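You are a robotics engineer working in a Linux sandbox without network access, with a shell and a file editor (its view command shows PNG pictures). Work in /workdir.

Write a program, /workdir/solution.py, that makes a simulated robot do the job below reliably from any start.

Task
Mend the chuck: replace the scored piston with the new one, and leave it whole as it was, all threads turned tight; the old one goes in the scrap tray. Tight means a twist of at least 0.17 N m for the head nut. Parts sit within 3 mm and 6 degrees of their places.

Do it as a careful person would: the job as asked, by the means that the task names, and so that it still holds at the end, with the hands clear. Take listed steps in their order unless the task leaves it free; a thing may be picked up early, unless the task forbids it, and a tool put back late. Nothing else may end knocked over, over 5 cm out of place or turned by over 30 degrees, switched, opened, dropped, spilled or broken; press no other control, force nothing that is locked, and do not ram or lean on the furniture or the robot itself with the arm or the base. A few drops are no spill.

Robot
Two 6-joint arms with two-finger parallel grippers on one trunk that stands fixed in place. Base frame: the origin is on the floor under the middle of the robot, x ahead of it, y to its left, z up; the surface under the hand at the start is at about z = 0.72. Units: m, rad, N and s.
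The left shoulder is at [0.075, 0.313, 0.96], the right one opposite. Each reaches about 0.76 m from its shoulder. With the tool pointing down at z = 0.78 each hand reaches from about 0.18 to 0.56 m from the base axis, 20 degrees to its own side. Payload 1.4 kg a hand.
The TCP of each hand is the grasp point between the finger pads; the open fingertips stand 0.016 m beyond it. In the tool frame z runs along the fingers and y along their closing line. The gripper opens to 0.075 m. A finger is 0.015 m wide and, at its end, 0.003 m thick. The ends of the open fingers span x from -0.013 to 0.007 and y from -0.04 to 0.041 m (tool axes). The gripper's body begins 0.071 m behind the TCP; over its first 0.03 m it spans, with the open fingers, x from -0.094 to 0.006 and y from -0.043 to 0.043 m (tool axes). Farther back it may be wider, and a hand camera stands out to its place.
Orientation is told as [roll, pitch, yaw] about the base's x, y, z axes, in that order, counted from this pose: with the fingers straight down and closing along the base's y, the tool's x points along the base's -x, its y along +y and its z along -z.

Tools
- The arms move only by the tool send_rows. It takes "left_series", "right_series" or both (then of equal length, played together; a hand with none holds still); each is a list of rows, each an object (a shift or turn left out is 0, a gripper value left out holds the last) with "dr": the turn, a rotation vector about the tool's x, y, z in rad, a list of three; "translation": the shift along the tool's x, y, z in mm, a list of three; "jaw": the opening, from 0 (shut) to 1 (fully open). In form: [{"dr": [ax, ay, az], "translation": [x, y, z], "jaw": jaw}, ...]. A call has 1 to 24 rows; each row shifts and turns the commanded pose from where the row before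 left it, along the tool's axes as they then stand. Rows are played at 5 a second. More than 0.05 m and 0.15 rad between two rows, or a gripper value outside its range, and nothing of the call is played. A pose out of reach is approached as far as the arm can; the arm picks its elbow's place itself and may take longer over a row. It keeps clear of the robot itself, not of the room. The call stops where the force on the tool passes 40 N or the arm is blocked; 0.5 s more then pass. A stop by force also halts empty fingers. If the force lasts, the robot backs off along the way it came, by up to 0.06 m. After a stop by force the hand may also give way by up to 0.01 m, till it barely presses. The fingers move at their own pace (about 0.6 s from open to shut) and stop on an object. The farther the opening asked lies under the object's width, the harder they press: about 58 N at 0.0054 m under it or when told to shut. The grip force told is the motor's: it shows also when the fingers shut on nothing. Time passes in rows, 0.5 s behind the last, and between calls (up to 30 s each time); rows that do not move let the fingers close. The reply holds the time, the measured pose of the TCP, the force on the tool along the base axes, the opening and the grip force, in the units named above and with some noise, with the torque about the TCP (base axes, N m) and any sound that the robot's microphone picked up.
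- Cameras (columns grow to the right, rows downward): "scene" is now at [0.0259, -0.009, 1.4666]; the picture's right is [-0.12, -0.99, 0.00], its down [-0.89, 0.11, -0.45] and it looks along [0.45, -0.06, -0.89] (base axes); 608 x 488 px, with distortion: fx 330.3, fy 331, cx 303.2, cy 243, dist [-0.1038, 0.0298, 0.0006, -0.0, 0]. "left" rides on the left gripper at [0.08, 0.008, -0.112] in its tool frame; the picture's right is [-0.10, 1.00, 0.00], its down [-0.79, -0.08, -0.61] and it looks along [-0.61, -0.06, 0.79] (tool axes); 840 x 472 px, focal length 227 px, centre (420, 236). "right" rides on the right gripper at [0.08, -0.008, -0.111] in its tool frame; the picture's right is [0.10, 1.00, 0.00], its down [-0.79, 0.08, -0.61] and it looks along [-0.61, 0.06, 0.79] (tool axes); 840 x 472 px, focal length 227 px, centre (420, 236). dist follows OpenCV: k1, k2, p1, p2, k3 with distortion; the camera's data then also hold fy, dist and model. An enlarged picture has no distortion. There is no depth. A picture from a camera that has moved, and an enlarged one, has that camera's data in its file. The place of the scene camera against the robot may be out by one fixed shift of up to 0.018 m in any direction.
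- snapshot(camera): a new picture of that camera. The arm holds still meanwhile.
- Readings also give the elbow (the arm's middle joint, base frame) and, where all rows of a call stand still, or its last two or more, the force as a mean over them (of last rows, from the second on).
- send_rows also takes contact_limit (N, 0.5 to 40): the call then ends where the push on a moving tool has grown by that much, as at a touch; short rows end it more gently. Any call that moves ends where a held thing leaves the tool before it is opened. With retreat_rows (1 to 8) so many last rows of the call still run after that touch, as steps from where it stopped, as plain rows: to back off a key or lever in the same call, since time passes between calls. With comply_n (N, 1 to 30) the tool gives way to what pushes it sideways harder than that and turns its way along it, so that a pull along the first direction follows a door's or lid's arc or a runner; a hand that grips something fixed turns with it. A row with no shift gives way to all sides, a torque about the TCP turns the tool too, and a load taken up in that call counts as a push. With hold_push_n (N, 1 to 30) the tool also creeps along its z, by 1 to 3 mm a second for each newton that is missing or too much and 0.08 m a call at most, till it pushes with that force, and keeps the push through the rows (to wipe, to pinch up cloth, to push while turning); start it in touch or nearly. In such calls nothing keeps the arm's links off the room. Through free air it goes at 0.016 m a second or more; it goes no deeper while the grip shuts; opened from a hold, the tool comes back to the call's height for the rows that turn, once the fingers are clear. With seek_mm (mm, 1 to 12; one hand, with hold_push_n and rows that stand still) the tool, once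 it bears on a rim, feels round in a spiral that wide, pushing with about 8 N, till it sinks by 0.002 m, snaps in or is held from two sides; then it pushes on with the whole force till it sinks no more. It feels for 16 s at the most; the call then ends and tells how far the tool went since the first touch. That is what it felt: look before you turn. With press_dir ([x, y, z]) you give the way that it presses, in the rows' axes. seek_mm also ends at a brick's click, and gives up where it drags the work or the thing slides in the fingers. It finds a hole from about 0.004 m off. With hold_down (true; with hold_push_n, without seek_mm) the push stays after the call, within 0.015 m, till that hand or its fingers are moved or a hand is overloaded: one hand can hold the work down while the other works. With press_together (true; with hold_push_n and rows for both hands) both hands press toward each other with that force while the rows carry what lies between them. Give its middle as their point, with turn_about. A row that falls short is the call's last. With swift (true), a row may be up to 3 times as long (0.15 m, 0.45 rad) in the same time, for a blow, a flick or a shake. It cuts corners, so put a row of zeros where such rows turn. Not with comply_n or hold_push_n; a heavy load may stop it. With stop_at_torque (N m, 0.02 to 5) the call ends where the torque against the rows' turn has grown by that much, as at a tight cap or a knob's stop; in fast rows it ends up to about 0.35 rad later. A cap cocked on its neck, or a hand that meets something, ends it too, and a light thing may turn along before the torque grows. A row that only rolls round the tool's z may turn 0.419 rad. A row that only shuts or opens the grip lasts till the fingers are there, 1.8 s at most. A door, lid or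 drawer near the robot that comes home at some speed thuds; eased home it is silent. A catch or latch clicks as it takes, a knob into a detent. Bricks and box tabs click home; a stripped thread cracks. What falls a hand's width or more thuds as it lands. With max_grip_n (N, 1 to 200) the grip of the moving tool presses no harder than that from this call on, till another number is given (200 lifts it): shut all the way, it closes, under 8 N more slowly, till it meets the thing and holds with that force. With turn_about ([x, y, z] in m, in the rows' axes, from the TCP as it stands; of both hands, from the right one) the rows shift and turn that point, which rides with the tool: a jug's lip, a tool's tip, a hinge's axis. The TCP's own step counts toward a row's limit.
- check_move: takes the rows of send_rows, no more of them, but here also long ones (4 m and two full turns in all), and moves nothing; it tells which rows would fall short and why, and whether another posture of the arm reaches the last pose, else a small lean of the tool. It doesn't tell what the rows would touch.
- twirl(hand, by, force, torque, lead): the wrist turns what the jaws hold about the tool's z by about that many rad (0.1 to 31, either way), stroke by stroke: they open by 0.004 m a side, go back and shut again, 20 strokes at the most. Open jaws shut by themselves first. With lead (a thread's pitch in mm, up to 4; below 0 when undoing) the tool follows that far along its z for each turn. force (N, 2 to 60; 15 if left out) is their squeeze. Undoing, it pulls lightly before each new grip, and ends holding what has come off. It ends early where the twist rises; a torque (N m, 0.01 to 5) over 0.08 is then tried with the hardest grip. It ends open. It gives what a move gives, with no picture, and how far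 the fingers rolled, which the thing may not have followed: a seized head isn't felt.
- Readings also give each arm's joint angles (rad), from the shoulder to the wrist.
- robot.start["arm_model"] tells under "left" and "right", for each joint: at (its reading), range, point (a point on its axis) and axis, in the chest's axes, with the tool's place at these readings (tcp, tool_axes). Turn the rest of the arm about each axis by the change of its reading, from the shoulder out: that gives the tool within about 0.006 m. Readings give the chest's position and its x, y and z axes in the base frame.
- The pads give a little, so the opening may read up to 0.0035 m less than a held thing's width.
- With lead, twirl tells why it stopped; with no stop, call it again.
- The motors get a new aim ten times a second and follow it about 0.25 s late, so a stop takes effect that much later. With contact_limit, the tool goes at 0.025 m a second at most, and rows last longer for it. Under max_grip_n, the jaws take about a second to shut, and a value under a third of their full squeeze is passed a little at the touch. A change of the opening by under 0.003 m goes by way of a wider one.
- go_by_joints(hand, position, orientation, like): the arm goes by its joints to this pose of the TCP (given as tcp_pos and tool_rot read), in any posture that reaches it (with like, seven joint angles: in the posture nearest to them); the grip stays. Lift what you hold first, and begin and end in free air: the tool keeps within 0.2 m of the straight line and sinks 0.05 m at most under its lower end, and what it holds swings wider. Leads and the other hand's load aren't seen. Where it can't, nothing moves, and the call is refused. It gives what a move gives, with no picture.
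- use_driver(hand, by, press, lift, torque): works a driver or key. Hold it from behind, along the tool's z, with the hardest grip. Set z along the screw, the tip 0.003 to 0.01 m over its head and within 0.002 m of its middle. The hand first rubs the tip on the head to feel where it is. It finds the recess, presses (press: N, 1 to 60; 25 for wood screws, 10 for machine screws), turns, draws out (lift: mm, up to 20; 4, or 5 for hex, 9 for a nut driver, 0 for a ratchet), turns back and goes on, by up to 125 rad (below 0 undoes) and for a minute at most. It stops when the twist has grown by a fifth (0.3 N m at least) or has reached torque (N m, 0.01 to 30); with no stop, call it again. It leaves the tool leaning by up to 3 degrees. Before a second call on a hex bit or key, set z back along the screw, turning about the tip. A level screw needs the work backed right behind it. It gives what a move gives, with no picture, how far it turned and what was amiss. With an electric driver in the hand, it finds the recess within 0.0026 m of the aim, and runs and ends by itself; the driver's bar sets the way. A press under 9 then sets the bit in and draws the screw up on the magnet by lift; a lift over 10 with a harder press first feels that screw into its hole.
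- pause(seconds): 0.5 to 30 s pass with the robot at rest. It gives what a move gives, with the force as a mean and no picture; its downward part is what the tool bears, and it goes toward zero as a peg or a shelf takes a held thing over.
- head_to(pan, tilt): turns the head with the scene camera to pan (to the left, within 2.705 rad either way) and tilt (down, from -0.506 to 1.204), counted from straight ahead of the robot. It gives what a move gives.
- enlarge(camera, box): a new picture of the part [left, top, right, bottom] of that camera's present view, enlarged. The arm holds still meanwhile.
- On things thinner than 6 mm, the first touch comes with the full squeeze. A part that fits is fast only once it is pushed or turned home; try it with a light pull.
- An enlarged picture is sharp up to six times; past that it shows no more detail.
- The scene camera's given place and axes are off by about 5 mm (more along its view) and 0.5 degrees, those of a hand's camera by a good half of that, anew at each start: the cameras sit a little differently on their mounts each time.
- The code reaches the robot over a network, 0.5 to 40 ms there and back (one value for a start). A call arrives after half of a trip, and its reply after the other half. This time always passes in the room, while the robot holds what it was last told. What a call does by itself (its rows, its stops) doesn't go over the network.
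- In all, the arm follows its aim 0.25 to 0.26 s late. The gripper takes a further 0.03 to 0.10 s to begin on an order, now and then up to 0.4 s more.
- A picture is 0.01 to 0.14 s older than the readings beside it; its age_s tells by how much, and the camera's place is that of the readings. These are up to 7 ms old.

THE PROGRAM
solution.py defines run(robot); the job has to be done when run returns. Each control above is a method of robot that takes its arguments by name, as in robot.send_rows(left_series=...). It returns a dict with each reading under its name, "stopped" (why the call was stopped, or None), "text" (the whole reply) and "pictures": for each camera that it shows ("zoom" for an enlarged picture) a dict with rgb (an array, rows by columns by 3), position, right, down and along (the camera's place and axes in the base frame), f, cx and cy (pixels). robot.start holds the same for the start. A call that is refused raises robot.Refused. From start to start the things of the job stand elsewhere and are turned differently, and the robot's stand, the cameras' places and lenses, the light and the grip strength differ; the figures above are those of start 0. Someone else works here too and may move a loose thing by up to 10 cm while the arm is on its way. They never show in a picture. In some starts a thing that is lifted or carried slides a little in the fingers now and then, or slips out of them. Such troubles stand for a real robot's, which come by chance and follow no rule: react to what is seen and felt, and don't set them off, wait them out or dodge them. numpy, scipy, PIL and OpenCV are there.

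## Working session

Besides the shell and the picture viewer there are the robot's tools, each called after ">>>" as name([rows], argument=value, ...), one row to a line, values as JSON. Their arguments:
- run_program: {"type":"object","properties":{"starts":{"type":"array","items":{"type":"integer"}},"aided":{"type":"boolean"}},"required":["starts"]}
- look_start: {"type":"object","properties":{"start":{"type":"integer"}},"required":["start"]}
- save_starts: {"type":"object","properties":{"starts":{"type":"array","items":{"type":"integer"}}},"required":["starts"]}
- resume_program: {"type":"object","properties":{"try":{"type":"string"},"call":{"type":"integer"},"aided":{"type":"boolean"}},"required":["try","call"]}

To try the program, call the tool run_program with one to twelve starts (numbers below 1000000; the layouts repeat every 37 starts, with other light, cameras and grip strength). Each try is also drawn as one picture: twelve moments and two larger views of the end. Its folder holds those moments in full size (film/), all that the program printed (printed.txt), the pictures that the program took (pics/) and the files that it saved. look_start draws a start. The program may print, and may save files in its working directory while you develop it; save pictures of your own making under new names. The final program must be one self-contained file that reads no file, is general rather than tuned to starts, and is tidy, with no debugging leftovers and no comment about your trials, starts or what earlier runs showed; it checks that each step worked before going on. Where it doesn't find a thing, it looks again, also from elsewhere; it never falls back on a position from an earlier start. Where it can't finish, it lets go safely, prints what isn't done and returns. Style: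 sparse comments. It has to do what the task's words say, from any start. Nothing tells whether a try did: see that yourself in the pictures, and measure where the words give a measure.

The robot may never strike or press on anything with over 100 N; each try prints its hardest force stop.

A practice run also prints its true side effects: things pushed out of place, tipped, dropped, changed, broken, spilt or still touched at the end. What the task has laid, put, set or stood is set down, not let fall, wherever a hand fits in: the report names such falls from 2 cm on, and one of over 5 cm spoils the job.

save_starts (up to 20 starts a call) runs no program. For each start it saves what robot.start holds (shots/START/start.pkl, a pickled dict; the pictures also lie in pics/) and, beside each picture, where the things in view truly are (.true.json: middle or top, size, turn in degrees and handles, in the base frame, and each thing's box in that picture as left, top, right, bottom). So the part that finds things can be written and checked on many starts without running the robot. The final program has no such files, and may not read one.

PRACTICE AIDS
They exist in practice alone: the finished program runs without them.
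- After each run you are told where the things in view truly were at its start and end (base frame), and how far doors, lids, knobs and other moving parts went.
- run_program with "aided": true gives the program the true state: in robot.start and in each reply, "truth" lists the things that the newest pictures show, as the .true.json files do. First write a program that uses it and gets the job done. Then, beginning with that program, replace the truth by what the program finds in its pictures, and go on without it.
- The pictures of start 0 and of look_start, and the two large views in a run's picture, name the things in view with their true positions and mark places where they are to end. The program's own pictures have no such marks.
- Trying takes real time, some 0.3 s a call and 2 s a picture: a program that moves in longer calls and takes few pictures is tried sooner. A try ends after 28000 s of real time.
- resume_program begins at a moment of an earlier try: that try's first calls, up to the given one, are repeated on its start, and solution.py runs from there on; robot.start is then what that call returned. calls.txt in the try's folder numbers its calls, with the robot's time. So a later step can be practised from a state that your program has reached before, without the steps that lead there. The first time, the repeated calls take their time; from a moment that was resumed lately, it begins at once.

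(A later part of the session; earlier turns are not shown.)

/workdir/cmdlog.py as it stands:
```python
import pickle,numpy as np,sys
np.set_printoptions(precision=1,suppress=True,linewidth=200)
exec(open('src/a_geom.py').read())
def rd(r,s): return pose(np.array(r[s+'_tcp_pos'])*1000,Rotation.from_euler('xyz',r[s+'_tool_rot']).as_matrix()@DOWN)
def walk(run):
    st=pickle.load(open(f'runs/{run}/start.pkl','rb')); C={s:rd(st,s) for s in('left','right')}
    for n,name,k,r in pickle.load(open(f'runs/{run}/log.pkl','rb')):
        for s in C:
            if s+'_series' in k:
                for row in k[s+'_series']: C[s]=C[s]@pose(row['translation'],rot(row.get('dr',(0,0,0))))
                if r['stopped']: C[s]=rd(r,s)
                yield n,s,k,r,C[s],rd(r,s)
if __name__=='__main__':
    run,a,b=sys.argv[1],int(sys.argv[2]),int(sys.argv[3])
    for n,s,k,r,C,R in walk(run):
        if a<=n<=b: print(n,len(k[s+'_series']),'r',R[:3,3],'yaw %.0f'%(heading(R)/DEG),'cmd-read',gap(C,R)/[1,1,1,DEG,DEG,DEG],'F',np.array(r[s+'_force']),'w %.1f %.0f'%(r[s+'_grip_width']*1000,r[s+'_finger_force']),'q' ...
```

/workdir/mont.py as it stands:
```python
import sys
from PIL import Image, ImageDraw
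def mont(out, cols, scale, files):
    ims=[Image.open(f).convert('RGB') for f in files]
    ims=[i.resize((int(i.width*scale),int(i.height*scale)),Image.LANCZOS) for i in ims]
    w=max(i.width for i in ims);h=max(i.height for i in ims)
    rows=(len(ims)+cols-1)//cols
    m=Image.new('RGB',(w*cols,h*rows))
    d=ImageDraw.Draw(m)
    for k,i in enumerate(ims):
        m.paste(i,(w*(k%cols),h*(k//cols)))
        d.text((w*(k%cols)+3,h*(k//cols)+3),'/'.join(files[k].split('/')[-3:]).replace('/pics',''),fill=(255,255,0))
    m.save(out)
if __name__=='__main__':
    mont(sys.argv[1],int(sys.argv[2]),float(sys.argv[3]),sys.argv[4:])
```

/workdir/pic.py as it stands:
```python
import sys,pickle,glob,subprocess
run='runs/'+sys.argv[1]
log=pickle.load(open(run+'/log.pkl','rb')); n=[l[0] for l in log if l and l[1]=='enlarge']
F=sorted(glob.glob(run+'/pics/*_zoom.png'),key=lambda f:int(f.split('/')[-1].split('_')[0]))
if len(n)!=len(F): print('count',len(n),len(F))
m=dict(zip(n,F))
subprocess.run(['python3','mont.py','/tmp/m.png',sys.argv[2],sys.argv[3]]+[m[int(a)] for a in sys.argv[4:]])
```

>>> run_program(starts=[76,81,84,88,89,91,95,96,98,100,101,102])

```text
start 76: the program ran to its end; ended at 869 s after 609 calls; force stops 0; side effects: none; picture: runs/021_start76/film.png
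truly, at the start (base frame, m): new piston middle [0.367, -0.205, 0.742], turned -52.0 degrees; head gasket middle [0.485, 0.128, 0.788], turned -90.0 degrees; jaw head middle [0.485, 0.128, 0.808], turned -90.0 degrees; head nut middle [0.485, 0.173, 0.826], turned -90.0 degrees; head nut middle [0.485, 0.083, 0.826], turned -90.0 degrees; scrap tray top [0.468, -0.157, 0.724], turned 84.0 degrees; scrap tray middle [0.468, -0.157, 0.732], turned 84.0 degrees; blue piston tray middle [0.415, -0.322, 0.725], turned -90.0 degrees; spray bottle trigger middle [0.566, 0.562, 1.125], turned to -0.0 degrees (shut 0.0, open 20.0); spray bottle middle [0.6, 0.55, 1.035], turned -20.0 degrees; sponge middle [0.52, 0.72, 0.916]
truly, at the end (base frame, m): new piston middle [0.485, 0.128, 0.788], turned -11.0 degrees; head gasket middle [0.485, 0.128, 0.788], turned -90.0 degrees; jaw head middle [0.485, 0.129, 0.808], turned -90.0 degrees; head nut middle [0.485, 0.173, 0.826], turned -24.0 degrees; head nut middle [0.485, 0.083, 0.826], turned -74.0 degrees; scored piston middle [0.468, -0.156, 0.746], turned -140.0 degrees; scrap tray top [0.468, -0.157, 0.724], turned 84.0 degrees; blue piston tray middle [0.415, -0.322, 0.725], turned -90.0 degrees; spray bottle middle [0.6, 0.55, 1.035], turned -20.0 degrees; scrap tray middle [0.468, -0.157, 0.732], turned 84.0 degrees
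truly, parts that move: spray bottle trigger turns from 0 (shut) to 20 (open) degrees: -0 at the start, -0 to -0 on the way, -0 at the end; drawer slides from 0 (shut) to 475 (open) mm: 0 at the start, 0 to 0 on the way, 0 at the end
DONE []

start 81: the program ran to its end; ended at 800 s after 579 calls; force stops 0; side effects: none; picture: runs/021_start81/film.png
truly, at the start (base frame, m): new piston middle [0.323, -0.137, 0.742], turned 65.0 degrees; head gasket middle [0.485, 0.228, 0.788], turned -90.0 degrees; jaw head middle [0.485, 0.228, 0.808], turned -90.0 degrees; head nut middle [0.485, 0.273, 0.826], turned -90.0 degrees; head nut middle [0.485, 0.183, 0.826], turned -90.0 degrees; scrap tray top [0.384, 0.001, 0.724], turned 99.0 degrees; scrap tray middle [0.384, 0.001, 0.732], turned 99.0 degrees; blue piston tray middle [0.415, -0.222, 0.725], turned -90.0 degrees
truly, at the end (base frame, m): new piston middle [0.485, 0.228, 0.788], turned 114.0 degrees; head gasket middle [0.486, 0.228, 0.788], turned -90.0 degrees; jaw head middle [0.485, 0.229, 0.808], turned -90.0 degrees; head nut middle [0.485, 0.273, 0.826], turned 41.0 degrees; head nut middle [0.485, 0.183, 0.826], turned 43.0 degrees; scored piston middle [0.385, -0.001, 0.746], turned -122.0 degrees; scrap tray top [0.384, 0.001, 0.724], turned 99.0 degrees; blue piston tray middle [0.415, -0.222, 0.725], turned -90.0 degrees
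truly, parts that move: spray bottle trigger turns from 0 (shut) to 20 (open) degrees: -0 at the start, -0 to -0 on the way, -0 at the end; drawer slides from 0 (shut) to 475 (open) mm: 0 at the start, 0 to 0 on the way, 0 at the end
DONE []

start 84: the program ran to its end; ended at 830 s after 598 calls; force stops 0; side effects: none; picture: runs/021_start84/film.png
truly, at the start (base frame, m): new piston middle [0.396, -0.102, 0.742], turned -179.0 degrees; head gasket middle [0.385, 0.228, 0.788], turned -90.0 degrees; jaw head middle [0.385, 0.228, 0.808], turned -90.0 degrees; head nut middle [0.385, 0.273, 0.826], turned -90.0 degrees; head nut middle [0.385, 0.183, 0.826], turned -90.0 degrees; scrap tray top [0.389, 0.02, 0.724], turned 43.0 degrees; scrap tray middle [0.389, 0.02, 0.732], turned 43.0 degrees; blue piston tray middle [0.315, -0.222, 0.725], turned -90.0 degrees
truly, at the end (base frame, m): new piston middle [0.385, 0.228, 0.788], turned -146.0 degrees; head gasket middle [0.385, 0.228, 0.788], turned -90.0 degrees; jaw head middle [0.385, 0.228, 0.808], turned -90.0 degrees; head nut middle [0.385, 0.273, 0.826], turned 40.0 degrees; head nut middle [0.385, 0.183, 0.826], turned 42.0 degrees; scored piston middle [0.39, 0.02, 0.746], turned -118.0 degrees; scrap tray top [0.389, 0.02, 0.724], turned 43.0 degrees; blue piston tray middle [0.315, -0.222, 0.725], turned -90.0 degrees; spray bottle middle [0.5, 0.65, 1.035], turned -20.0 degrees
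truly, parts that move: spray bottle trigger turns from 0 (shut) to 20 (open) degrees: -0 at the start, -0 to -0 on the way, -0 at the end
DONE []

start 88: the program ran to its end; ended at 462 s after 430 calls; force stops 0; side effects: none; picture: runs/021_start88/film.png
truly, at the start (base frame, m): new piston middle [0.511, -0.27, 0.742], turned -138.0 degrees; head gasket middle [0.485, 0.178, 0.788], turned -90.0 degrees; jaw head middle [0.485, 0.178, 0.808], turned -90.0 degrees; head nut middle [0.485, 0.223, 0.826], turned -90.0 degrees; head nut middle [0.485, 0.133, 0.826], turned -90.0 degrees; scrap tray top [0.45, -0.104, 0.724], turned 126.0 degrees; scrap tray middle [0.45, -0.104, 0.732], turned 126.0 degrees; spray bottle trigger middle [0.566, 0.612, 1.125], turned to -0.0 degrees (shut 0.0, open 20.0); spray bottle middle [0.6, 0.6, 1.035], turned -20.0 degrees; blue piston tray middle [0.415, -0.272, 0.725], turned -90.0 degrees; sponge middle [0.52, 0.77, 0.916]
truly, at the end (base frame, m): new piston middle [0.511, -0.27, 0.742], turned -138.0 degrees; head gasket middle [0.485, 0.178, 0.789], turned -90.0 degrees; guide bush middle [0.488, 0.205, 0.799], turned 85.0 degrees; jaw head middle [0.428, 0.315, 0.737], turned 0.0 degrees; head nut middle [0.397, 0.078, 0.729], turned -106.0 degrees; head nut middle [0.381, 0.013, 0.729], turned 145.0 degrees; scored piston middle [0.485, 0.178, 0.788], turned -92.0 degrees; scrap tray top [0.45, -0.104, 0.724], turned 126.0 degrees; blue piston tray middle [0.415, -0.272, 0.725], turned -90.0 degrees; spray bottle middle [0.6, 0.6, 1.035], turned -20.0 degrees; scrap tray middle [0.45, -0.104, 0.732], turned 126.0 degrees
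truly, parts that move: spray bottle trigger turns from 0 (shut) to 20 (open) degrees: -0 at the start, -0 to -0 on the way, -0 at the end
DONE ['Trouble: the left arm stopped: stopped in row 8 (left hand): the held thing left the tool; the commanded pose is now the measured one.', 'Trouble: the guide bush is not in sight.', 'Trouble: the guide bush is not in sight.', 'Trouble: the guide bush is not in sight.', 'Trouble: the guide bush is not in sight.', 'Trouble: the guide bush is not in sight.', 'Trouble: the guide bush is not in sight.', 'Not done: take off the guide bush; take off the gasket; scrap the scored piston; fit the new piston; fit the gasket; fit the guide bush; fit the jaw head; fit the head nut; fit the head nut; clear the hands']

start 89: the program ran to its end; ended at 919 s after 670 calls; force stops 0; side effects: none; picture: runs/021_start89/film.png
truly, at the start (base frame, m): new piston middle [0.382, -0.035, 0.742], turned 164.0 degrees; head gasket middle [0.535, 0.228, 0.788], turned -90.0 degrees; jaw head middle [0.535, 0.228, 0.808], turned -90.0 degrees; head nut middle [0.535, 0.273, 0.826], turned -90.0 degrees; head nut middle [0.535, 0.183, 0.826], turned -90.0 degrees; scrap tray top [0.521, -0.065, 0.724], turned 164.0 degrees; scrap tray middle [0.521, -0.065, 0.732], turned 164.0 degrees; blue piston tray middle [0.465, -0.222, 0.725], turned -90.0 degrees
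truly, at the end (base frame, m): new piston middle [0.535, 0.228, 0.788], turned -158.0 degrees; head gasket middle [0.536, 0.228, 0.788], turned -90.0 degrees; jaw head middle [0.535, 0.227, 0.808], turned -90.0 degrees; head nut middle [0.535, 0.273, 0.826], turned -112.0 degrees; head nut middle [0.535, 0.183, 0.826], turned -74.0 degrees; scored piston middle [0.522, -0.065, 0.746], turned -141.0 degrees; scrap tray top [0.521, -0.065, 0.724], turned 164.0 degrees; blue piston tray middle [0.465, -0.222, 0.725], turned -90.0 degrees
truly, parts that move: spray bottle trigger turns from 0 (shut) to 20 (open) degrees: -0 at the start, -0 to -0 on the way, -0 at the end
DONE []

start 91: the program ran to its end; ended at 897 s after 630 calls; force stops 0; side effects: none; picture: runs/021_start91/film.png
truly, at the start (base frame, m): new piston middle [0.433, -0.165, 0.742], turned 157.0 degrees; head gasket middle [0.485, 0.128, 0.788], turned -90.0 degrees; jaw head middle [0.485, 0.128, 0.808], turned -90.0 degrees; head nut middle [0.485, 0.173, 0.826], turned -90.0 degrees; head nut middle [0.485, 0.083, 0.826], turned -90.0 degrees; scrap tray top [0.534, -0.192, 0.724], turned 91.0 degrees; spray bottle trigger middle [0.566, 0.562, 1.125], turned to -0.0 degrees (shut 0.0, open 20.0); spray bottle middle [0.6, 0.55, 1.035], turned -20.0 degrees; sponge middle [0.52, 0.72, 0.916]; blue piston tray middle [0.415, -0.322, 0.725], turned -90.0 degrees; scrap tray middle [0.534, -0.192, 0.732], turned 91.0 degrees
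truly, at the end (base frame, m): new piston middle [0.484, 0.128, 0.788], turned -173.0 degrees; head gasket middle [0.485, 0.128, 0.788], turned -90.0 degrees; jaw head middle [0.485, 0.129, 0.808], turned -90.0 degrees; head nut middle [0.485, 0.173, 0.826], turned 68.0 degrees; head nut middle [0.485, 0.083, 0.826], turned 84.0 degrees; scored piston middle [0.538, -0.19, 0.746], turned -150.0 degrees; scrap tray top [0.534, -0.192, 0.724], turned 91.0 degrees; blue piston tray middle [0.415, -0.322, 0.725], turned -90.0 degrees; spray bottle trigger middle [0.566, 0.562, 1.125], turned to -0.0 degrees (shut 0.0, open 20.0); spray bottle middle [0.6, 0.55, 1.035], turned -20.0 degrees
truly, parts that move: spray bottle trigger turns from 0 (shut) to 20 (open) degrees: -0 at the start, -0 to -0 on the way, -0 at the end; drawer slides from 0 (shut) to 475 (open) mm: 0 at the start, 0 to 0 on the way, 0 at the end
DONE []

start 95: the program ran to its end; ended at 806 s after 561 calls; force stops 0; side effects: none; picture: runs/021_start95/film.png
truly, at the start (base frame, m): new piston middle [0.34, 0.033, 0.742], turned 127.0 degrees; head gasket middle [0.485, 0.178, 0.788], turned -90.0 degrees; jaw head middle [0.485, 0.178, 0.808], turned -90.0 degrees; head nut middle [0.485, 0.223, 0.826], turned -90.0 degrees; head nut middle [0.485, 0.133, 0.826], turned -90.0 degrees; scrap tray top [0.494, 0.013, 0.724], turned 44.0 degrees; scrap tray middle [0.494, 0.013, 0.732], turned 44.0 degrees; blue piston tray middle [0.415, -0.272, 0.725], turned -90.0 degrees
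truly, at the end (base frame, m): new piston middle [0.485, 0.178, 0.788], turned 155.0 degrees; head gasket middle [0.486, 0.178, 0.788], turned -90.0 degrees; jaw head middle [0.485, 0.178, 0.808], turned -90.0 degrees; head nut middle [0.485, 0.223, 0.826], turned -21.0 degrees; head nut middle [0.485, 0.133, 0.826], turned -76.0 degrees; scored piston middle [0.495, 0.015, 0.746], turned -108.0 degrees; scrap tray top [0.494, 0.013, 0.724], turned 44.0 degrees; blue piston tray middle [0.415, -0.272, 0.725], turned -90.0 degrees; spray bottle trigger middle [0.566, 0.612, 1.125], turned to -0.0 degrees (shut 0.0, open 20.0); spray bottle middle [0.6, 0.6, 1.035], turned -20.0 degrees
truly, parts that move: spray bottle trigger turns from 0 (shut) to 20 (open) degrees: -0 at the start, -0 to -0 on the way, -0 at the end; drawer slides from 0 (shut) to 475 (open) mm: 0 at the start, 0 to 0 on the way, 0 at the end
DONE []

start 96: the program ran to its end; ended at 602 s after 500 calls; force stops 0; side effects: service bush on the floor; picture: runs/021_start96/film.png
truly, at the start (base frame, m): new piston middle [0.348, -0.226, 0.746], turned 155.0 degrees; head gasket middle [0.435, 0.228, 0.788], turned -90.0 degrees; jaw head middle [0.435, 0.228, 0.808], turned -90.0 degrees; head nut middle [0.435, 0.273, 0.826], turned -90.0 degrees; head nut middle [0.435, 0.183, 0.826], turned -90.0 degrees; scrap tray top [0.337, -0.046, 0.724], turned -89.0 degrees; scrap tray middle [0.337, -0.046, 0.732], turned -89.0 degrees; blue piston tray middle [0.38, -0.255, 0.725], turned -72.0 degrees; leaflet middle [0.68, 0.108, 0.853], turned -86.0 degrees; spray bottle middle [0.55, 0.65, 1.035], turned -20.0 degrees
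truly, at the end (base frame, m): new piston middle [0.436, 0.228, 0.788], turned -154.0 degrees; head gasket middle [0.436, 0.227, 0.789], turned -90.0 degrees; jaw head middle [0.387, 0.371, 0.737], turned 0.0 degrees; head nut middle [0.34, 0.134, 0.729], turned -78.0 degrees; head nut middle [0.403, 0.1, 0.729], turned -42.0 degrees; scored piston middle [0.338, -0.047, 0.746], turned -131.0 degrees; scrap tray top [0.337, -0.046, 0.724], turned -89.0 degrees; blue piston tray middle [0.38, -0.255, 0.725], turned -72.0 degrees; scrap tray middle [0.337, -0.046, 0.732], turned -89.0 degrees; spray bottle middle [0.55, 0.65, 1.035], turned -20.0 degrees
DONE ['Trouble: the left arm stopped: stopped in row 10 (left hand): the held thing left the tool; the commanded pose is now the measured one.', 'Trouble: the guide bush is not in sight.', 'Trouble: the guide bush is not in sight.', 'Trouble: the guide bush is not where it was.', 'Trouble: the guide bush is not in sight.', 'Trouble: something is in the way of the left hand.', 'Trouble: something is in the way of the left hand.', 'Trouble: something is in the way of the left hand.', 'Trouble: something is in the way of the left hand.', 'Trouble: something is in the way of the left hand.', 'Not done: fit the guide bush; fit the jaw head; fit the head nut; fit the head nut; clear the hands']

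start 98: the program ran to its end; ended at 822 s after 608 calls; force stops 0; side effects: none; picture: runs/021_start98/film.png
truly, at the start (base frame, m): new piston middle [0.319, -0.157, 0.742], turned -99.0 degrees; head gasket middle [0.485, 0.228, 0.788], turned -90.0 degrees; jaw head middle [0.485, 0.228, 0.808], turned -90.0 degrees; head nut middle [0.485, 0.273, 0.826], turned -90.0 degrees; head nut middle [0.485, 0.183, 0.826], turned -90.0 degrees; scrap tray top [0.425, -0.071, 0.724], turned -8.0 degrees; scrap tray middle [0.425, -0.071, 0.732], turned -8.0 degrees; blue piston tray middle [0.415, -0.222, 0.725], turned -90.0 degrees
truly, at the end (base frame, m): new piston middle [0.484, 0.228, 0.788], turned -56.0 degrees; head gasket middle [0.484, 0.228, 0.788], turned -90.0 degrees; jaw head middle [0.485, 0.229, 0.808], turned -90.0 degrees; head nut middle [0.485, 0.273, 0.826], turned 40.0 degrees; head nut middle [0.485, 0.183, 0.826], turned 44.0 degrees; scored piston middle [0.433, -0.071, 0.746], turned -124.0 degrees; scrap tray top [0.425, -0.071, 0.724], turned -8.0 degrees; blue piston tray middle [0.415, -0.222, 0.725], turned -90.0 degrees
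truly, parts that move: spray bottle trigger turns from 0 (shut) to 20 (open) degrees: -0 at the start, -0 to -0 on the way, -0 at the end
DONE []

start 100: the program ran to its end; ended at 813 s after 562 calls; force stops 0; side effects: none; picture: runs/021_start100/film.png
truly, at the start (base frame, m): new piston middle [0.416, -0.182, 0.746], turned 159.0 degrees; head gasket middle [0.435, 0.228, 0.788], turned -90.0 degrees; jaw head middle [0.435, 0.228, 0.808], turned -90.0 degrees; head nut middle [0.435, 0.273, 0.826], turned -90.0 degrees; head nut middle [0.435, 0.183, 0.826], turned -90.0 degrees; scrap tray top [0.419, 0.068, 0.724], turned 114.0 degrees; blue piston tray middle [0.4, -0.155, 0.725], turned -73.0 degrees; scrap tray middle [0.419, 0.068, 0.732], turned 114.0 degrees; spray bottle middle [0.55, 0.65, 1.035], turned -20.0 degrees
truly, at the end (base frame, m): new piston middle [0.435, 0.228, 0.788], turned -158.0 degrees; head gasket middle [0.436, 0.228, 0.788], turned -90.0 degrees; jaw head middle [0.436, 0.227, 0.808], turned -90.0 degrees; head nut middle [0.435, 0.273, 0.826], turned 45.0 degrees; head nut middle [0.435, 0.183, 0.826], turned 39.0 degrees; scored piston middle [0.42, 0.066, 0.746], turned -113.0 degrees; scrap tray top [0.419, 0.068, 0.724], turned 114.0 degrees; blue piston tray middle [0.4, -0.155, 0.725], turned -73.0 degrees; spray bottle middle [0.55, 0.65, 1.035], turned -20.0 degrees
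truly, parts that move: drawer slides from 0 (shut) to 475 (open) mm: 0 at the start, 0 to 0 on the way, 0 at the end
DONE []

start 101: the program ran to its end; ended at 629 s after 444 calls; force stops 0; side effects: none; picture: runs/021_start101/film.png
truly, at the start (base frame, m): new piston middle [0.358, 0.005, 0.742], turned -120.0 degrees; head gasket middle [0.485, 0.228, 0.788], turned -90.0 degrees; jaw head middle [0.485, 0.228, 0.808], turned -90.0 degrees; head nut middle [0.485, 0.273, 0.826], turned -90.0 degrees; head nut middle [0.485, 0.183, 0.826], turned -90.0 degrees; scrap tray top [0.513, -0.023, 0.724], turned 33.0 degrees; blue piston tray middle [0.415, -0.222, 0.725], turned -90.0 degrees; scrap tray middle [0.513, -0.023, 0.732], turned 33.0 degrees; spray bottle middle [0.6, 0.65, 1.035], turned -20.0 degrees
truly, at the end (base frame, m): new piston middle [0.485, 0.228, 0.788], turned -85.0 degrees; head gasket middle [0.485, 0.228, 0.789], turned -91.0 degrees; guide bush middle [0.485, 0.228, 0.795], turned -90.0 degrees; jaw head middle [0.414, 0.303, 0.737], turned 79.0 degrees; head nut middle [0.391, 0.123, 0.729], turned -60.0 degrees; head nut middle [0.454, 0.091, 0.729], turned -153.0 degrees; scored piston middle [0.515, -0.024, 0.746], turned -140.0 degrees; scrap tray top [0.514, -0.023, 0.724], turned 33.0 degrees; blue piston tray middle [0.415, -0.222, 0.725], turned -90.0 degrees
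truly, parts that move: spray bottle trigger turns from 0 (shut) to 20 (open) degrees: -0 at the start, -0 to -0 on the way, -0 at the end
DONE ['Trouble: the left arm stopped: stopped in row 14 (left hand): the held thing left the tool; the commanded pose is now the measured one.', 'Trouble: something is in the way of the left hand.', 'Trouble: something is in the way of the left hand.', 'Trouble: something is in the way of the left hand.', 'Trouble: something is in the way of the left hand.', 'Trouble: something is in the way of the left hand.', 'Trouble: something is in the way of the left hand.', 'Not done: fit the jaw head; fit the head nut; fit the head nut; clear the hands']

start 102: the program ran to its end; ended at 876 s after 625 calls; force stops 0; side effects: none; picture: runs/021_start102/film.png
truly, at the start (base frame, m): new piston middle [0.36, -0.31, 0.742], turned -119.0 degrees; head gasket middle [0.485, 0.228, 0.788], turned -90.0 degrees; jaw head middle [0.485, 0.228, 0.808], turned -90.0 degrees; head nut middle [0.485, 0.273, 0.826], turned -90.0 degrees; head nut middle [0.485, 0.183, 0.826], turned -90.0 degrees; scrap tray top [0.459, -0.018, 0.724], turned -9.0 degrees; scrap tray middle [0.459, -0.018, 0.732], turned -9.0 degrees; blue piston tray middle [0.415, -0.222, 0.725], turned -90.0 degrees
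truly, at the end (base frame, m): new piston middle [0.484, 0.227, 0.788], turned -34.0 degrees; head gasket middle [0.484, 0.228, 0.788], turned -90.0 degrees; jaw head middle [0.485, 0.228, 0.808], turned -90.0 degrees; head nut middle [0.485, 0.273, 0.826], turned 41.0 degrees; head nut middle [0.485, 0.183, 0.826], turned 46.0 degrees; scored piston middle [0.462, -0.017, 0.746], turned -119.0 degrees; scrap tray top [0.459, -0.018, 0.724], turned -9.0 degrees; blue piston tray middle [0.415, -0.222, 0.725], turned -90.0 degrees
truly, parts that move: spray bottle trigger turns from 0 (shut) to 20 (open) degrees: -0 at the start, -0 to -0 on the way, -0 at the end
DONE []
```

```bash
cd /workdir; for s in 88 96 101; do echo == $s; grep -m1 -B5 -A14 "Trouble" runs/021_start$s/out.txt | grep -v "sits" | cut -c1-260; done; grep -H TWIST runs/021_start{89,91,76}/out.txt | cut -c1-260; python3 - <<'E'
import glob,re,numpy as np
for f in sorted(glob.glob('runs/021*/out.txt')):
    for l in open(f):
        if re.search(r'see \d+ [a-z ]+ 110',l): print(f[5:-8],l.strip())
        if l.startswith('  held'):
            g=re.findall(r'([0-9.]+) (\d+) \[([^\]]*)\]',l)
            s=[float(x[0]) for x in g]; v=[np.array(x[2].split(),float) for x in g]
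            if s[1]>s[0]+.13 or np.abs(v[0]).max()>2.0: print(f[5:-8],l.strip())
E
```

```text
== 88
  fix 192 0.68 666 [ 0.28  0.78  0.35 -0.09  0.11  0.12]
  held 197 guide bush 0.58 80 [-0.5 -0.1  0.2  0.  -0.  -0. ] 0.58 80 [-1.  -0.1  0.8  0.1 -0.7 -0. ]
  spot guide bush [-202.85 -105.55    0.  ] 6.1
  travel left [383. 376. 764.] level 840.0 clash 0 17
   # 198 send_rows 303.6 ['stopped in row 8 (left hand): the held thing left the tool; the commanded pose is now the measured one']
Trouble: the left arm stopped: stopped in row 8 (left hand): the held thing left the tool; the commanded pose is now the measured one.
TROUBLE 198
   TRUTH []
  travel left [470. 179. 876.] level 780.0 clash 0 6
  fix 202 0.72 677 [ 0.73 -0.06 -0.11 -0.15 -0.01 -0.06]
  travel left [470. 178. 876.] level 720.0 clash 0 10
  fix 205 0.74 676 [-0.2   0.61 -0.31 -0.02  0.09 -0.05]
== 96
  fix 191 0.68 673 [-0.04  0.38  0.02 -0.06  0.1   0.13]
  held 196 guide bush 0.57 79 [-0.5 -0.1  0.4  0.  -0.  -0. ] 0.57 80 [-1.  -0.2  1.   0.1 -0.6 -0. ]
  spot guide bush [-127.99   64.77    0.  ] 4.1
  travel left [494. 360. 763.] level 840.0 clash 0 14
   # 197 send_rows 315.0 ['heard: thud, thud', 'stopped in row 10 (left hand): the held thing left the tool; the commanded pose is now the measured one']
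Trouble: the left arm stopped: stopped in row 10 (left hand): the held thing left the tool; the commanded pose is now the measured one.
TROUBLE 197
   TRUTH []
guide bush (0.41, 49, array([429., 358., 720.]))
guide bush (0.3, 108, array([655., 272., 720.]))
guide bush (0.14, 109, array([462., 516., 720.]))
guide bush (0.47, 34, array([400., 103., 720.]))
guide bush (0.11, 109, array([395., 516., 720.]))
guide bush (0.14, 109, array([683., 517., 720.]))
guide bush (0.24, 108, array([592., 143., 720.]))
guide bush (0.3, 78, array([ 295., -103.,  720.]))
guide bush (0.19, 107, array([598., -95., 720.]))
guide bush (0.43, 52, array([ 345., -223.,  724.]))
guide bush (0.18, 102, array([ 377., -322.,  720.]))
guide bush (0.39, 59, array([430., 356., 720.]))
== 101
  fix 361 0.69 598 [-0.09  0.69 -0.35  0.01 -0.3   0.14]
  see 362 jaw head 20 0 ('0.79 254', array([432.63, 359.12, 719.57]), array([ 0.97, -1.24, -0.95, -0.  , -0.03, -0.07]))
  held 367 jaw head 0.77 225 [ 0.2 -0.   0.  -0.  -0.2 -0. ] 0.77 225 [ 0.2 -0.   0.  -0.  -0.2 -0. ]
  travel left [478. 226. 860.] level 840.0 clash 0 22
   # 368 send_rows 514.6 ['heard: thud', 'stopped in row 14 (left hand): the held thing left the tool; the commanded pose is now the measured one']
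Trouble: the left arm stopped: stopped in row 14 (left hand): the held thing left the tool; the commanded pose is now the measured one.
TROUBLE 368
   TRUTH []
  travel left [458. 229. 876.] level 780.0 clash 0 7
  fix 372 0.70 713 [-0.99 -0.27  0.03  0.07 -0.21  0.03]
runs/021_start89/out.txt:  TWIST 547 0.11 [0.   0.08 0.13 0.1  0.17 0.2  0.19 0.25 0.28 0.29 0.32 0.34 0.41 0.49 0.48] -3.637672206104886
runs/021_start89/out.txt:  TWIST 664 0.11 [0.   0.   0.1  0.07 0.13 0.16 0.13 0.22 0.22 0.19 0.26 0.3  0.29 0.4  0.36 0.34 0.34 0.44 0.5 ] -3.5694587020750017
runs/021_start91/out.txt:  TWIST 519 0.1 [0.   0.11 0.18 0.17 0.14 0.17 0.21 0.24 0.25 0.29 0.31 0.37 0.35 0.38 0.42 0.46] -3.600902691106892
runs/021_start91/out.txt:  TWIST 624 0.1 [0.   0.08 0.19 0.15 0.17 0.23 0.27 0.28 0.33 0.34 0.38 0.37 0.43 0.44] -4.45388803848155
runs/021_start76/out.txt:  TWIST 503 0.12 [0.   0.03 0.06 0.12 0.13 0.21 0.21 0.17 0.19 0.23 0.26 0.31 0.35 0.34 0.35 0.4  0.42 0.44] -3.594859658231634
runs/021_start76/out.txt:  TWIST 603 0.12 [0.   0.07 0.12 0.14 0.18 0.17 0.18 0.24 0.31 0.28 0.32 0.36 0.41 0.38 0.46 0.48] -4.533053993584891
021_start76 held 386 jaw head 0.73 226 [-0.5  0.1  4.1 -0.3 -2.2 -0. ] 0.73 226 [-0.7 -0.   4.5 -0.1 -2.3 -0. ]
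021_start89 held 202 jaw head 0.72 225 [-0.1  0.1  2.2 -0.1 -0.9 -0.1] 0.72 226 [-0.2  0.   2.5  0.  -1.  -0.1]
021_start89 see 404 jaw head 110 0 ('0.76 190', array([395.89, 422.3 , 719.13]), array([-34.26,  45.9 ,  -1.02,  -0.01,  -0.  ,   5.79]))
021_start91 see 528 head nut 110 0 ('0.79 84', array([396.83, 132.77, 720.  ]), array([-1.86, 92.8 , -0.  , -0.01,  0.02,  0.  ]))
021_start96 see 396 guide bush 110 0 ('0.39 59', array([436.78, 292.05, 721.59]), array([ 10.62, -69.3 ,   1.59,   0.  ,   0.  ,   0.  ]))
021_start96 see 396 guide bush 110 9 ('0.30 107', array([439.07, 306.44, 730.54]), array([ 12.91, -54.9 ,  10.54,  -0.  ,  -0.  ,  -0.  ]))
021_start96 see 396 guide bush 110 -9 ('0.45 42', array([402.9 , 295.66, 710.36]), array([-23.26, -65.69,  -9.64,   0.  ,  -0.  ,  -0.  ]))
021_start96 see 464 guide bush 110 0 ('0.49 18', array([460.71, 274.59, 720.77]), array([ 34.23, -87.46,   0.77,  -0.  ,  -0.  ,  -0.  ]))
```

View /workdir/runs/021_start101/film.png

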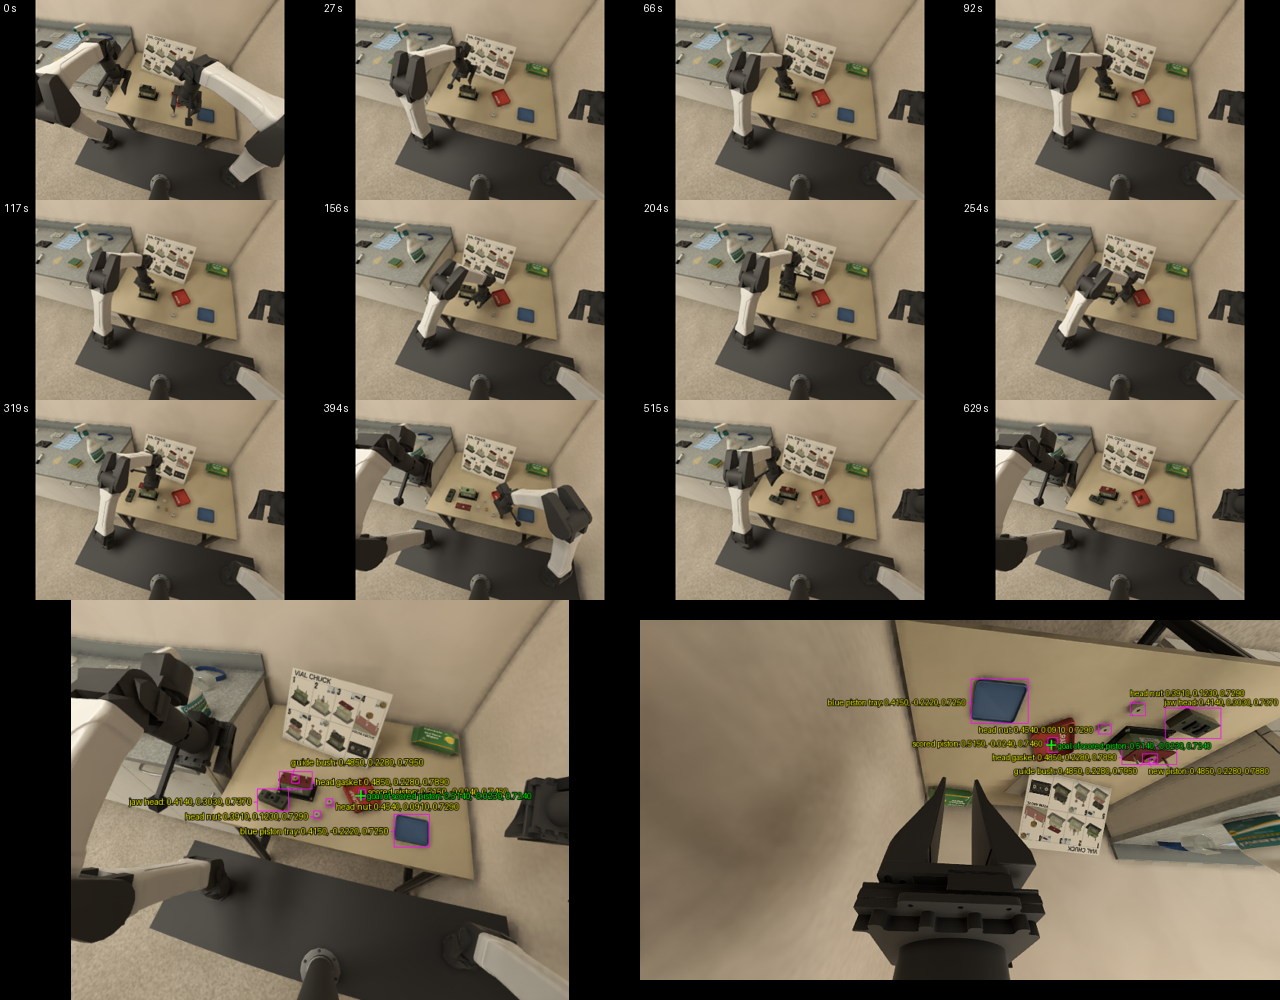

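```bash
cd /workdir && grep -A60 "TROUBLE 368" runs/021_start101/out.txt | grep -v sits | head -24 | cut -c1-220; echo; grep -A400 "TROUBLE 197" runs/021_start96/out.txt | grep -E "bush \(0.[4-9]|STEP|Trouble|see.*bush|BLOCK" | cut -c1-200; for a in "88 193 200" "96 192 199" "101 365 370"; do set -- $a; python3 cmdlog.py 021_start$1 $2 $3 | cut -c1-150; done; python3 pic.py 021_start96 3 0.5 203 204 395 396 463 464; cp /tmp/m.png /tmp/a.png;  python3 pic.py 021_start88 3 0.5 197 202 205
```

```text
TROUBLE 368
   TRUTH []
  travel left [458. 229. 876.] level 780.0 clash 0 7
  fix 372 0.70 713 [-0.99 -0.27  0.03  0.07 -0.21  0.03]
  travel left [458. 229. 876.] level 720.0 clash 0 10
  fix 375 0.68 723 [-0.18  0.35 -0.21  0.02 -0.05 -0.04]
jaw head (0.77, 316, array([408., 302., 716.]))
BRING jaw head 11.36344637696887 6.389602523423141 left
  travel left [408. 302. 788.] level 840.0 clash 0 22
  sway [-0.05  1.79  0.13  0.14 -0.06  0.02]
  fix 384 0.69 259 [ 0.19 -1.46 -1.22  0.24 -0.29 -0.03]
  see 385 jaw head 20 0 ('0.79 255', array([406.64, 300.49, 719.87]), array([-1.44, -1.12, -0.13,  0.  , -0.01, -0.2 ]))
391 BLOCKED [-1.26  1.59  5.5   0.5   0.25  0.33] T [405.4 302.1 747.4] aim-read [  0.9  -3.1 -16.4  -1.3  -0.2  -0.6] F [-5.4 -0.5 11.8] M [-0.32 -1.09 -0.17] w 66.3 0
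Trouble: something is in the way of the left hand.
TROUBLE 391
   TRUTH []
BRING jaw head 10.504742747935312 6.389602523423141 left
  travel left [407. 300. 788.] level 840.0 clash 0 13
  fix 394 0.68 264 [-0.1  -0.8  -0.84 -0.09 -0.37  0.06]
  see 395 jaw head 20 0 ('0.78 255', array([406.64, 300.48, 719.77]), array([ 0.01, -0.01, -0.09,  0.  , -0.  ,  0.06]))
401 BLOCKED [-1.16  0.72  6.02  0.39 -0.03  0.32] T [405.5 301.2 747.8] aim-read [  0.5  -1.5 -16.8  -0.9   0.4  -0.5] F [-10.3  -0.4  13.1] M [-0.36 -1.04 -0.08] w 66.3 0
Trouble: something is in the way of the left hand.
TROUBLE 401
   TRUTH []

guide bush (0.41, 49, array([429., 358., 720.]))
guide bush (0.47, 34, array([400., 103., 720.]))
guide bush (0.43, 52, array([ 345., -223.,  724.]))
guide bush (0.47, 31, array([401., 105., 720.]))
guide bush (0.65, 33, array([ 347., -222.,  724.]))
guide bush (0.49, 35, array([336., 136., 720.]))
guide bush (0.6, 33, array([ 346., -225.,  724.]))
Trouble: the guide bush is not in sight.
guide bush (0.48, 33, array([401., 103., 720.]))
guide bush (0.45, 56, array([ 342., -222.,  724.]))
guide bush (0.45, 31, array([401., 105., 720.]))
guide bush (0.6, 54, array([ 346., -222.,  725.]))
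guide bush (0.43, 107, array([671., 282., 720.]))
guide bush (0.53, 32, array([401., 101., 720.]))
guide bush (0.59, 34, array([ 346., -225.,  724.]))
Trouble: the guide bush is not in sight.
guide bush (0.43, 36, array([359., 359., 720.]))
guide bush (0.48, 48, array([335., 137., 720.]))
guide bush (0.46, 51, array([ 342., -223.,  724.]))
guide bush (0.5, 33, array([426., 361., 720.]))
guide bush (0.62, 37, array([ 347., -222.,  724.]))
STEP 5 take off the gasket call 295 cpu 60
STEP 6 scrap the scored piston call 315 cpu 61
STEP 7 fit the new piston call 334 cpu 62
STEP 8 fit the gasket call 360 cpu 64
STEP 9 fit the guide bush call 391 cpu 66
  see 395 guide bush 20 0 ('0.00 0', array([413.2, 374.3, 720. ]), array([-12.97,  12.96,   0.  ,   0.  ,   0.  ,   0.  ]))
  see 395 guide bush 20 9 ('0.00 0', array([409.33, 372.31, 729.  ]), array([-16.83,  10.96,   9.  ,   0.  ,   0.  ,   0.  ]))
  see 395 guide bush 20 -9 ('0.00 0', array([418.62, 374.36, 711.  ]), array([-7.55, 13.02, -9.  ,  0.  ,  0.  ,  0.  ]))
  see 396 guide bush 110 0 ('0.39 59', array([436.78, 292.05, 721.59]), array([ 10.62, -69.3 ,   1.59,   0.  ,   0.  ,   0.  ]))
  see 396 guide bush 110 9 ('0.30 107', array([439.07, 306.44, 730.54]), array([ 12.91, -54.9 ,  10.54,  -0.  ,  -0.  ,  -0.  ]))
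  see 396 guide bush 110 -9 ('0.45 42', array([402.9 , 295.66, 710.36]), array([-23.26, -65.69,  -9.64,   0.  ,  -0.  ,  -0.  ]))
Trouble: the guide bush is not where it was.
guide bush (0.41, 43, array([399.,  99., 720.]))
guide bush (0.5, 48, array([397.,  98., 720.]))
guide bush (0.55, 68, array([335., -43., 723.]))
guide bush (0.4, 52, array([462., 177., 720.]))
guide bush (0.59, 29, array([335., -42., 724.]))
guide bush (0.54, 33, array([401., 102., 720.]))
guide bush (0.61, 43, array([334., -45., 724.]))
guide bush (0.62, 38, array([334., -45., 724.]))
Trouble: the guide bush is not in sight.
guide bush (0.42, 50, array([427., 357., 720.]))
guide bush (0.49, 33, array([401., 103., 720.]))
guide bush (0.53, 68, array([335., -43., 723.]))
guide bush (0.56, 31, array([426., 362., 720.]))
guide bush (0.4, 52, array([461., 176., 720.]))
guide bush (0.6, 46, array([332., -42., 724.]))
  see 463 guide bush 20 0 None
  see 463 guide bush 20 9 None
  see 463 guide bush 20 -9 None
  see 464 guide bush 110 0 ('0.49 18', array([460.71, 274.59, 720.77]), array([ 34.23, -87.46,   0.77,  -0.  ,  -0.  ,  -0.  ]))
470 BLOCKED [-0.75 -1.23 36.11 -0.63 -0.13 -0.13] T [458.6 273.5 806.2] aim-read [ -0.9   3.4 -47.5   1.3   1.    1.1] F [-5.6  1.1 19.6] M [-0.49 -0.05 -0.09] w 47.7 0
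Trouble: something is in the way of the left hand.
477 BLOCKED [ 0.44 -0.42 36.08 -0.37 -0.22 -0.05] T [459.8 274.3 806.2] aim-read [ -3.3   0.3 -47.5   0.8   1.2   0.2] F [-2.2  0.9 19.4] M [-0.47  0.   -0.05] w 47.7 0
Trouble: something is in the way of the left hand.
484 BLOCKED [ 0.11 -0.75 35.99 -0.37 -0.22 -0.16] T [459.4 273.9 806.1] aim-read [ -2.7   0.5 -47.4   0.9   1.2   0.4] F [-4.2  3.1 21.1] M [-0.56 -0.02 -0.08] w 47.7 0
Trouble: something is in the way of the left hand.
491 BLOCKED [-0.65 -0.15 35.98 -0.43 -0.22  0.  ] T [458.7 274.5 806.1] aim-read [ -1.3   0.1 -47.4   1.2   1.2   0. ] F [-4.8  1.8 19.9] M [-0.62 -0.09 -0.04] w 47.7 0
Trouble: something is in the way of the left hand.
498 BLOCKED [-0.2  -0.45 35.95 -0.33 -0.05 -0.2 ] T [459.1 274.2 806.1] aim-read [ -2.    0.5 -47.4   0.6   0.8   0.5] F [-6.5  1.4 22. ] M [-0.49 -0.06 -0.02] w 47.7 0
Trouble: something is in the way of the left hand.
193 1 r [485.  178.8 809.5] yaw -16 cmd-read [-1.6 -0.3 -4.  -0.2  0.5  0.3] F [-1.6  1.1  0.7] w 39.9 0 q [16. 49. 73. 52. 90.  0.] 
194 1 r [484.8 179.1 808.8] yaw -16 cmd-read [-0.9 -0.5 -2.4 -0.2  0.3  0.5] F [-3.5  1.4 -0.2] w 39.9 0 q [16. 49. 73. 52. 90.  0.] 
195 1 r [485.4 178.7 808.5] yaw -16 cmd-read [-1.5 -0.1 -2.1 -0.1  0.2  0.4] F [-3.1  1.4 -0.2] w 24.1 58 q [16. 50. 72. 52. 90.  0.] 
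196 12 r [485.9 180.7 853.1] yaw -15 cmd-read [ 0.6 -0.1  6.4 -0.3 -0.5  0.3] F [-0.1 -0.1 -2.4] w 24.1 58 q [16. 47. 67. 61. 90.  0.] 
198 20 r [469.1 261.9 867. ] yaw -5 cmd-read [0. 0. 0. 0. 0. 0.] F [-1.6  1.  -0.8] w 0.0 45 q [ 5. 38. 78. 57. 90.  0.] stopped in row 8 (left hand):
199 4 r [469.2 261.8 867.1] yaw -5 cmd-read [-0.1  0.1 -0.1  0.   0.1  0. ] F [ 0.1  0.1 -0.5] w 0.0 44 q [ 5. 38. 78. 57. 90.  0.] 
200 1 r [469.2 261.7 867.1] yaw -5 cmd-read [-0.1  0.2 -0.1  0.   0.1  0. ] F [0.4 0.  0.2] w 16.1 0 q [ 5. 38. 78. 57. 90.  0.] 
192 1 r [433.6 230.7 805.9] yaw -15 cmd-read [-2.2 -1.9  1.6  0.4 -0.3 -0.2] F [-2.9  0.9  1. ] w 40.0 0 q [11. 38. 94. 43. 91. -3.] 
193 1 r [434.7 229.7 806.8] yaw -14 cmd-read [-2.4 -1.3  2.6  0.5 -0.3  0.1] F [-1.8  0.8 -0.2] w 40.0 0 q [11. 38. 94. 43. 91. -3.] 
194 1 r [434.7 229.9 806.8] yaw -14 cmd-read [-2.4 -1.5  2.6  0.5 -0.3  0.1] F [-1.2  0.7  0.7] w 24.4 53 q [11. 38. 94. 43. 91. -3.] 
195 12 r [435.  230.1 853.2] yaw -14 cmd-read [-1.  -0.9  7.5  0.2 -1.1  0.2] F [-7.   1.  -2.2] w 24.4 53 q [11. 34. 89. 52. 91. -3.] 
197 17 r [498.7 355.8 853.1] yaw 4 cmd-read [0. 0. 0. 0. 0. 0.] F [-1.2 -0.1 -2.5] w 0.0 41 q [-6. 49. 64. 63. 91. -2.] stopped in row 10 (left hand):
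198 4 r [498.7 355.7 852.8] yaw 4 cmd-read [0.  0.1 0.3 0.1 0.  0. ] F [ 0.9 -0.9 -0.4] w 0.0 40 q [-6. 49. 64. 63. 91. -2.] 
199 1 r [498.7 356.  852.9] yaw 4 cmd-read [ 0.  -0.2  0.2  0.1  0.   0. ] F [ 2.7  0.1 -0.6] w 15.9 0 q [-7. 49. 64. 63. 91. -2.] 
365 1 r [441.  359.9 742.2] yaw -3 cmd-read [ 0.4 -0.6 -6.1  0.  -0.  -0.1] F [2.2 1.1 1.6] w 43.9 57 q [ -7.  54.  82.  48.  91. -10.] 
366 4 r [439.4 359.5 758.9] yaw -3 cmd-read [ 4.2 -0.4  7.9  0.2 -1.  -0.2] F [ 1.2  0.2 -4.9] w 43.9 57 q [ -7.  53.  81.  51.  91. -10.] 
368 24 r [453.2 326.5 865.6] yaw -30 cmd-read [0. 0. 0. 0. 0. 0.] F [ 6.1 -0.3  0.4] w 0.0 43 q [ -0.  45.  70.  71.  91. -30.] stopped in row 14 (lef
369 4 r [453.2 326.8 865.4] yaw -30 cmd-read [ 0.  -0.3  0.2 -0.1  0.1  0.1] F [ 1.4 -1.1  0.7] w 0.0 43 q [ -0.  45.  70.  71.  91. -30.] 
370 1 r [453.2 326.5 865.4] yaw -30 cmd-read [ 0.   0.   0.2 -0.1  0.1  0.1] F [-0.1  0.7  0.3] w 16.1 0 q [ -0.  45.  70.  71.  91. -30.] 
```

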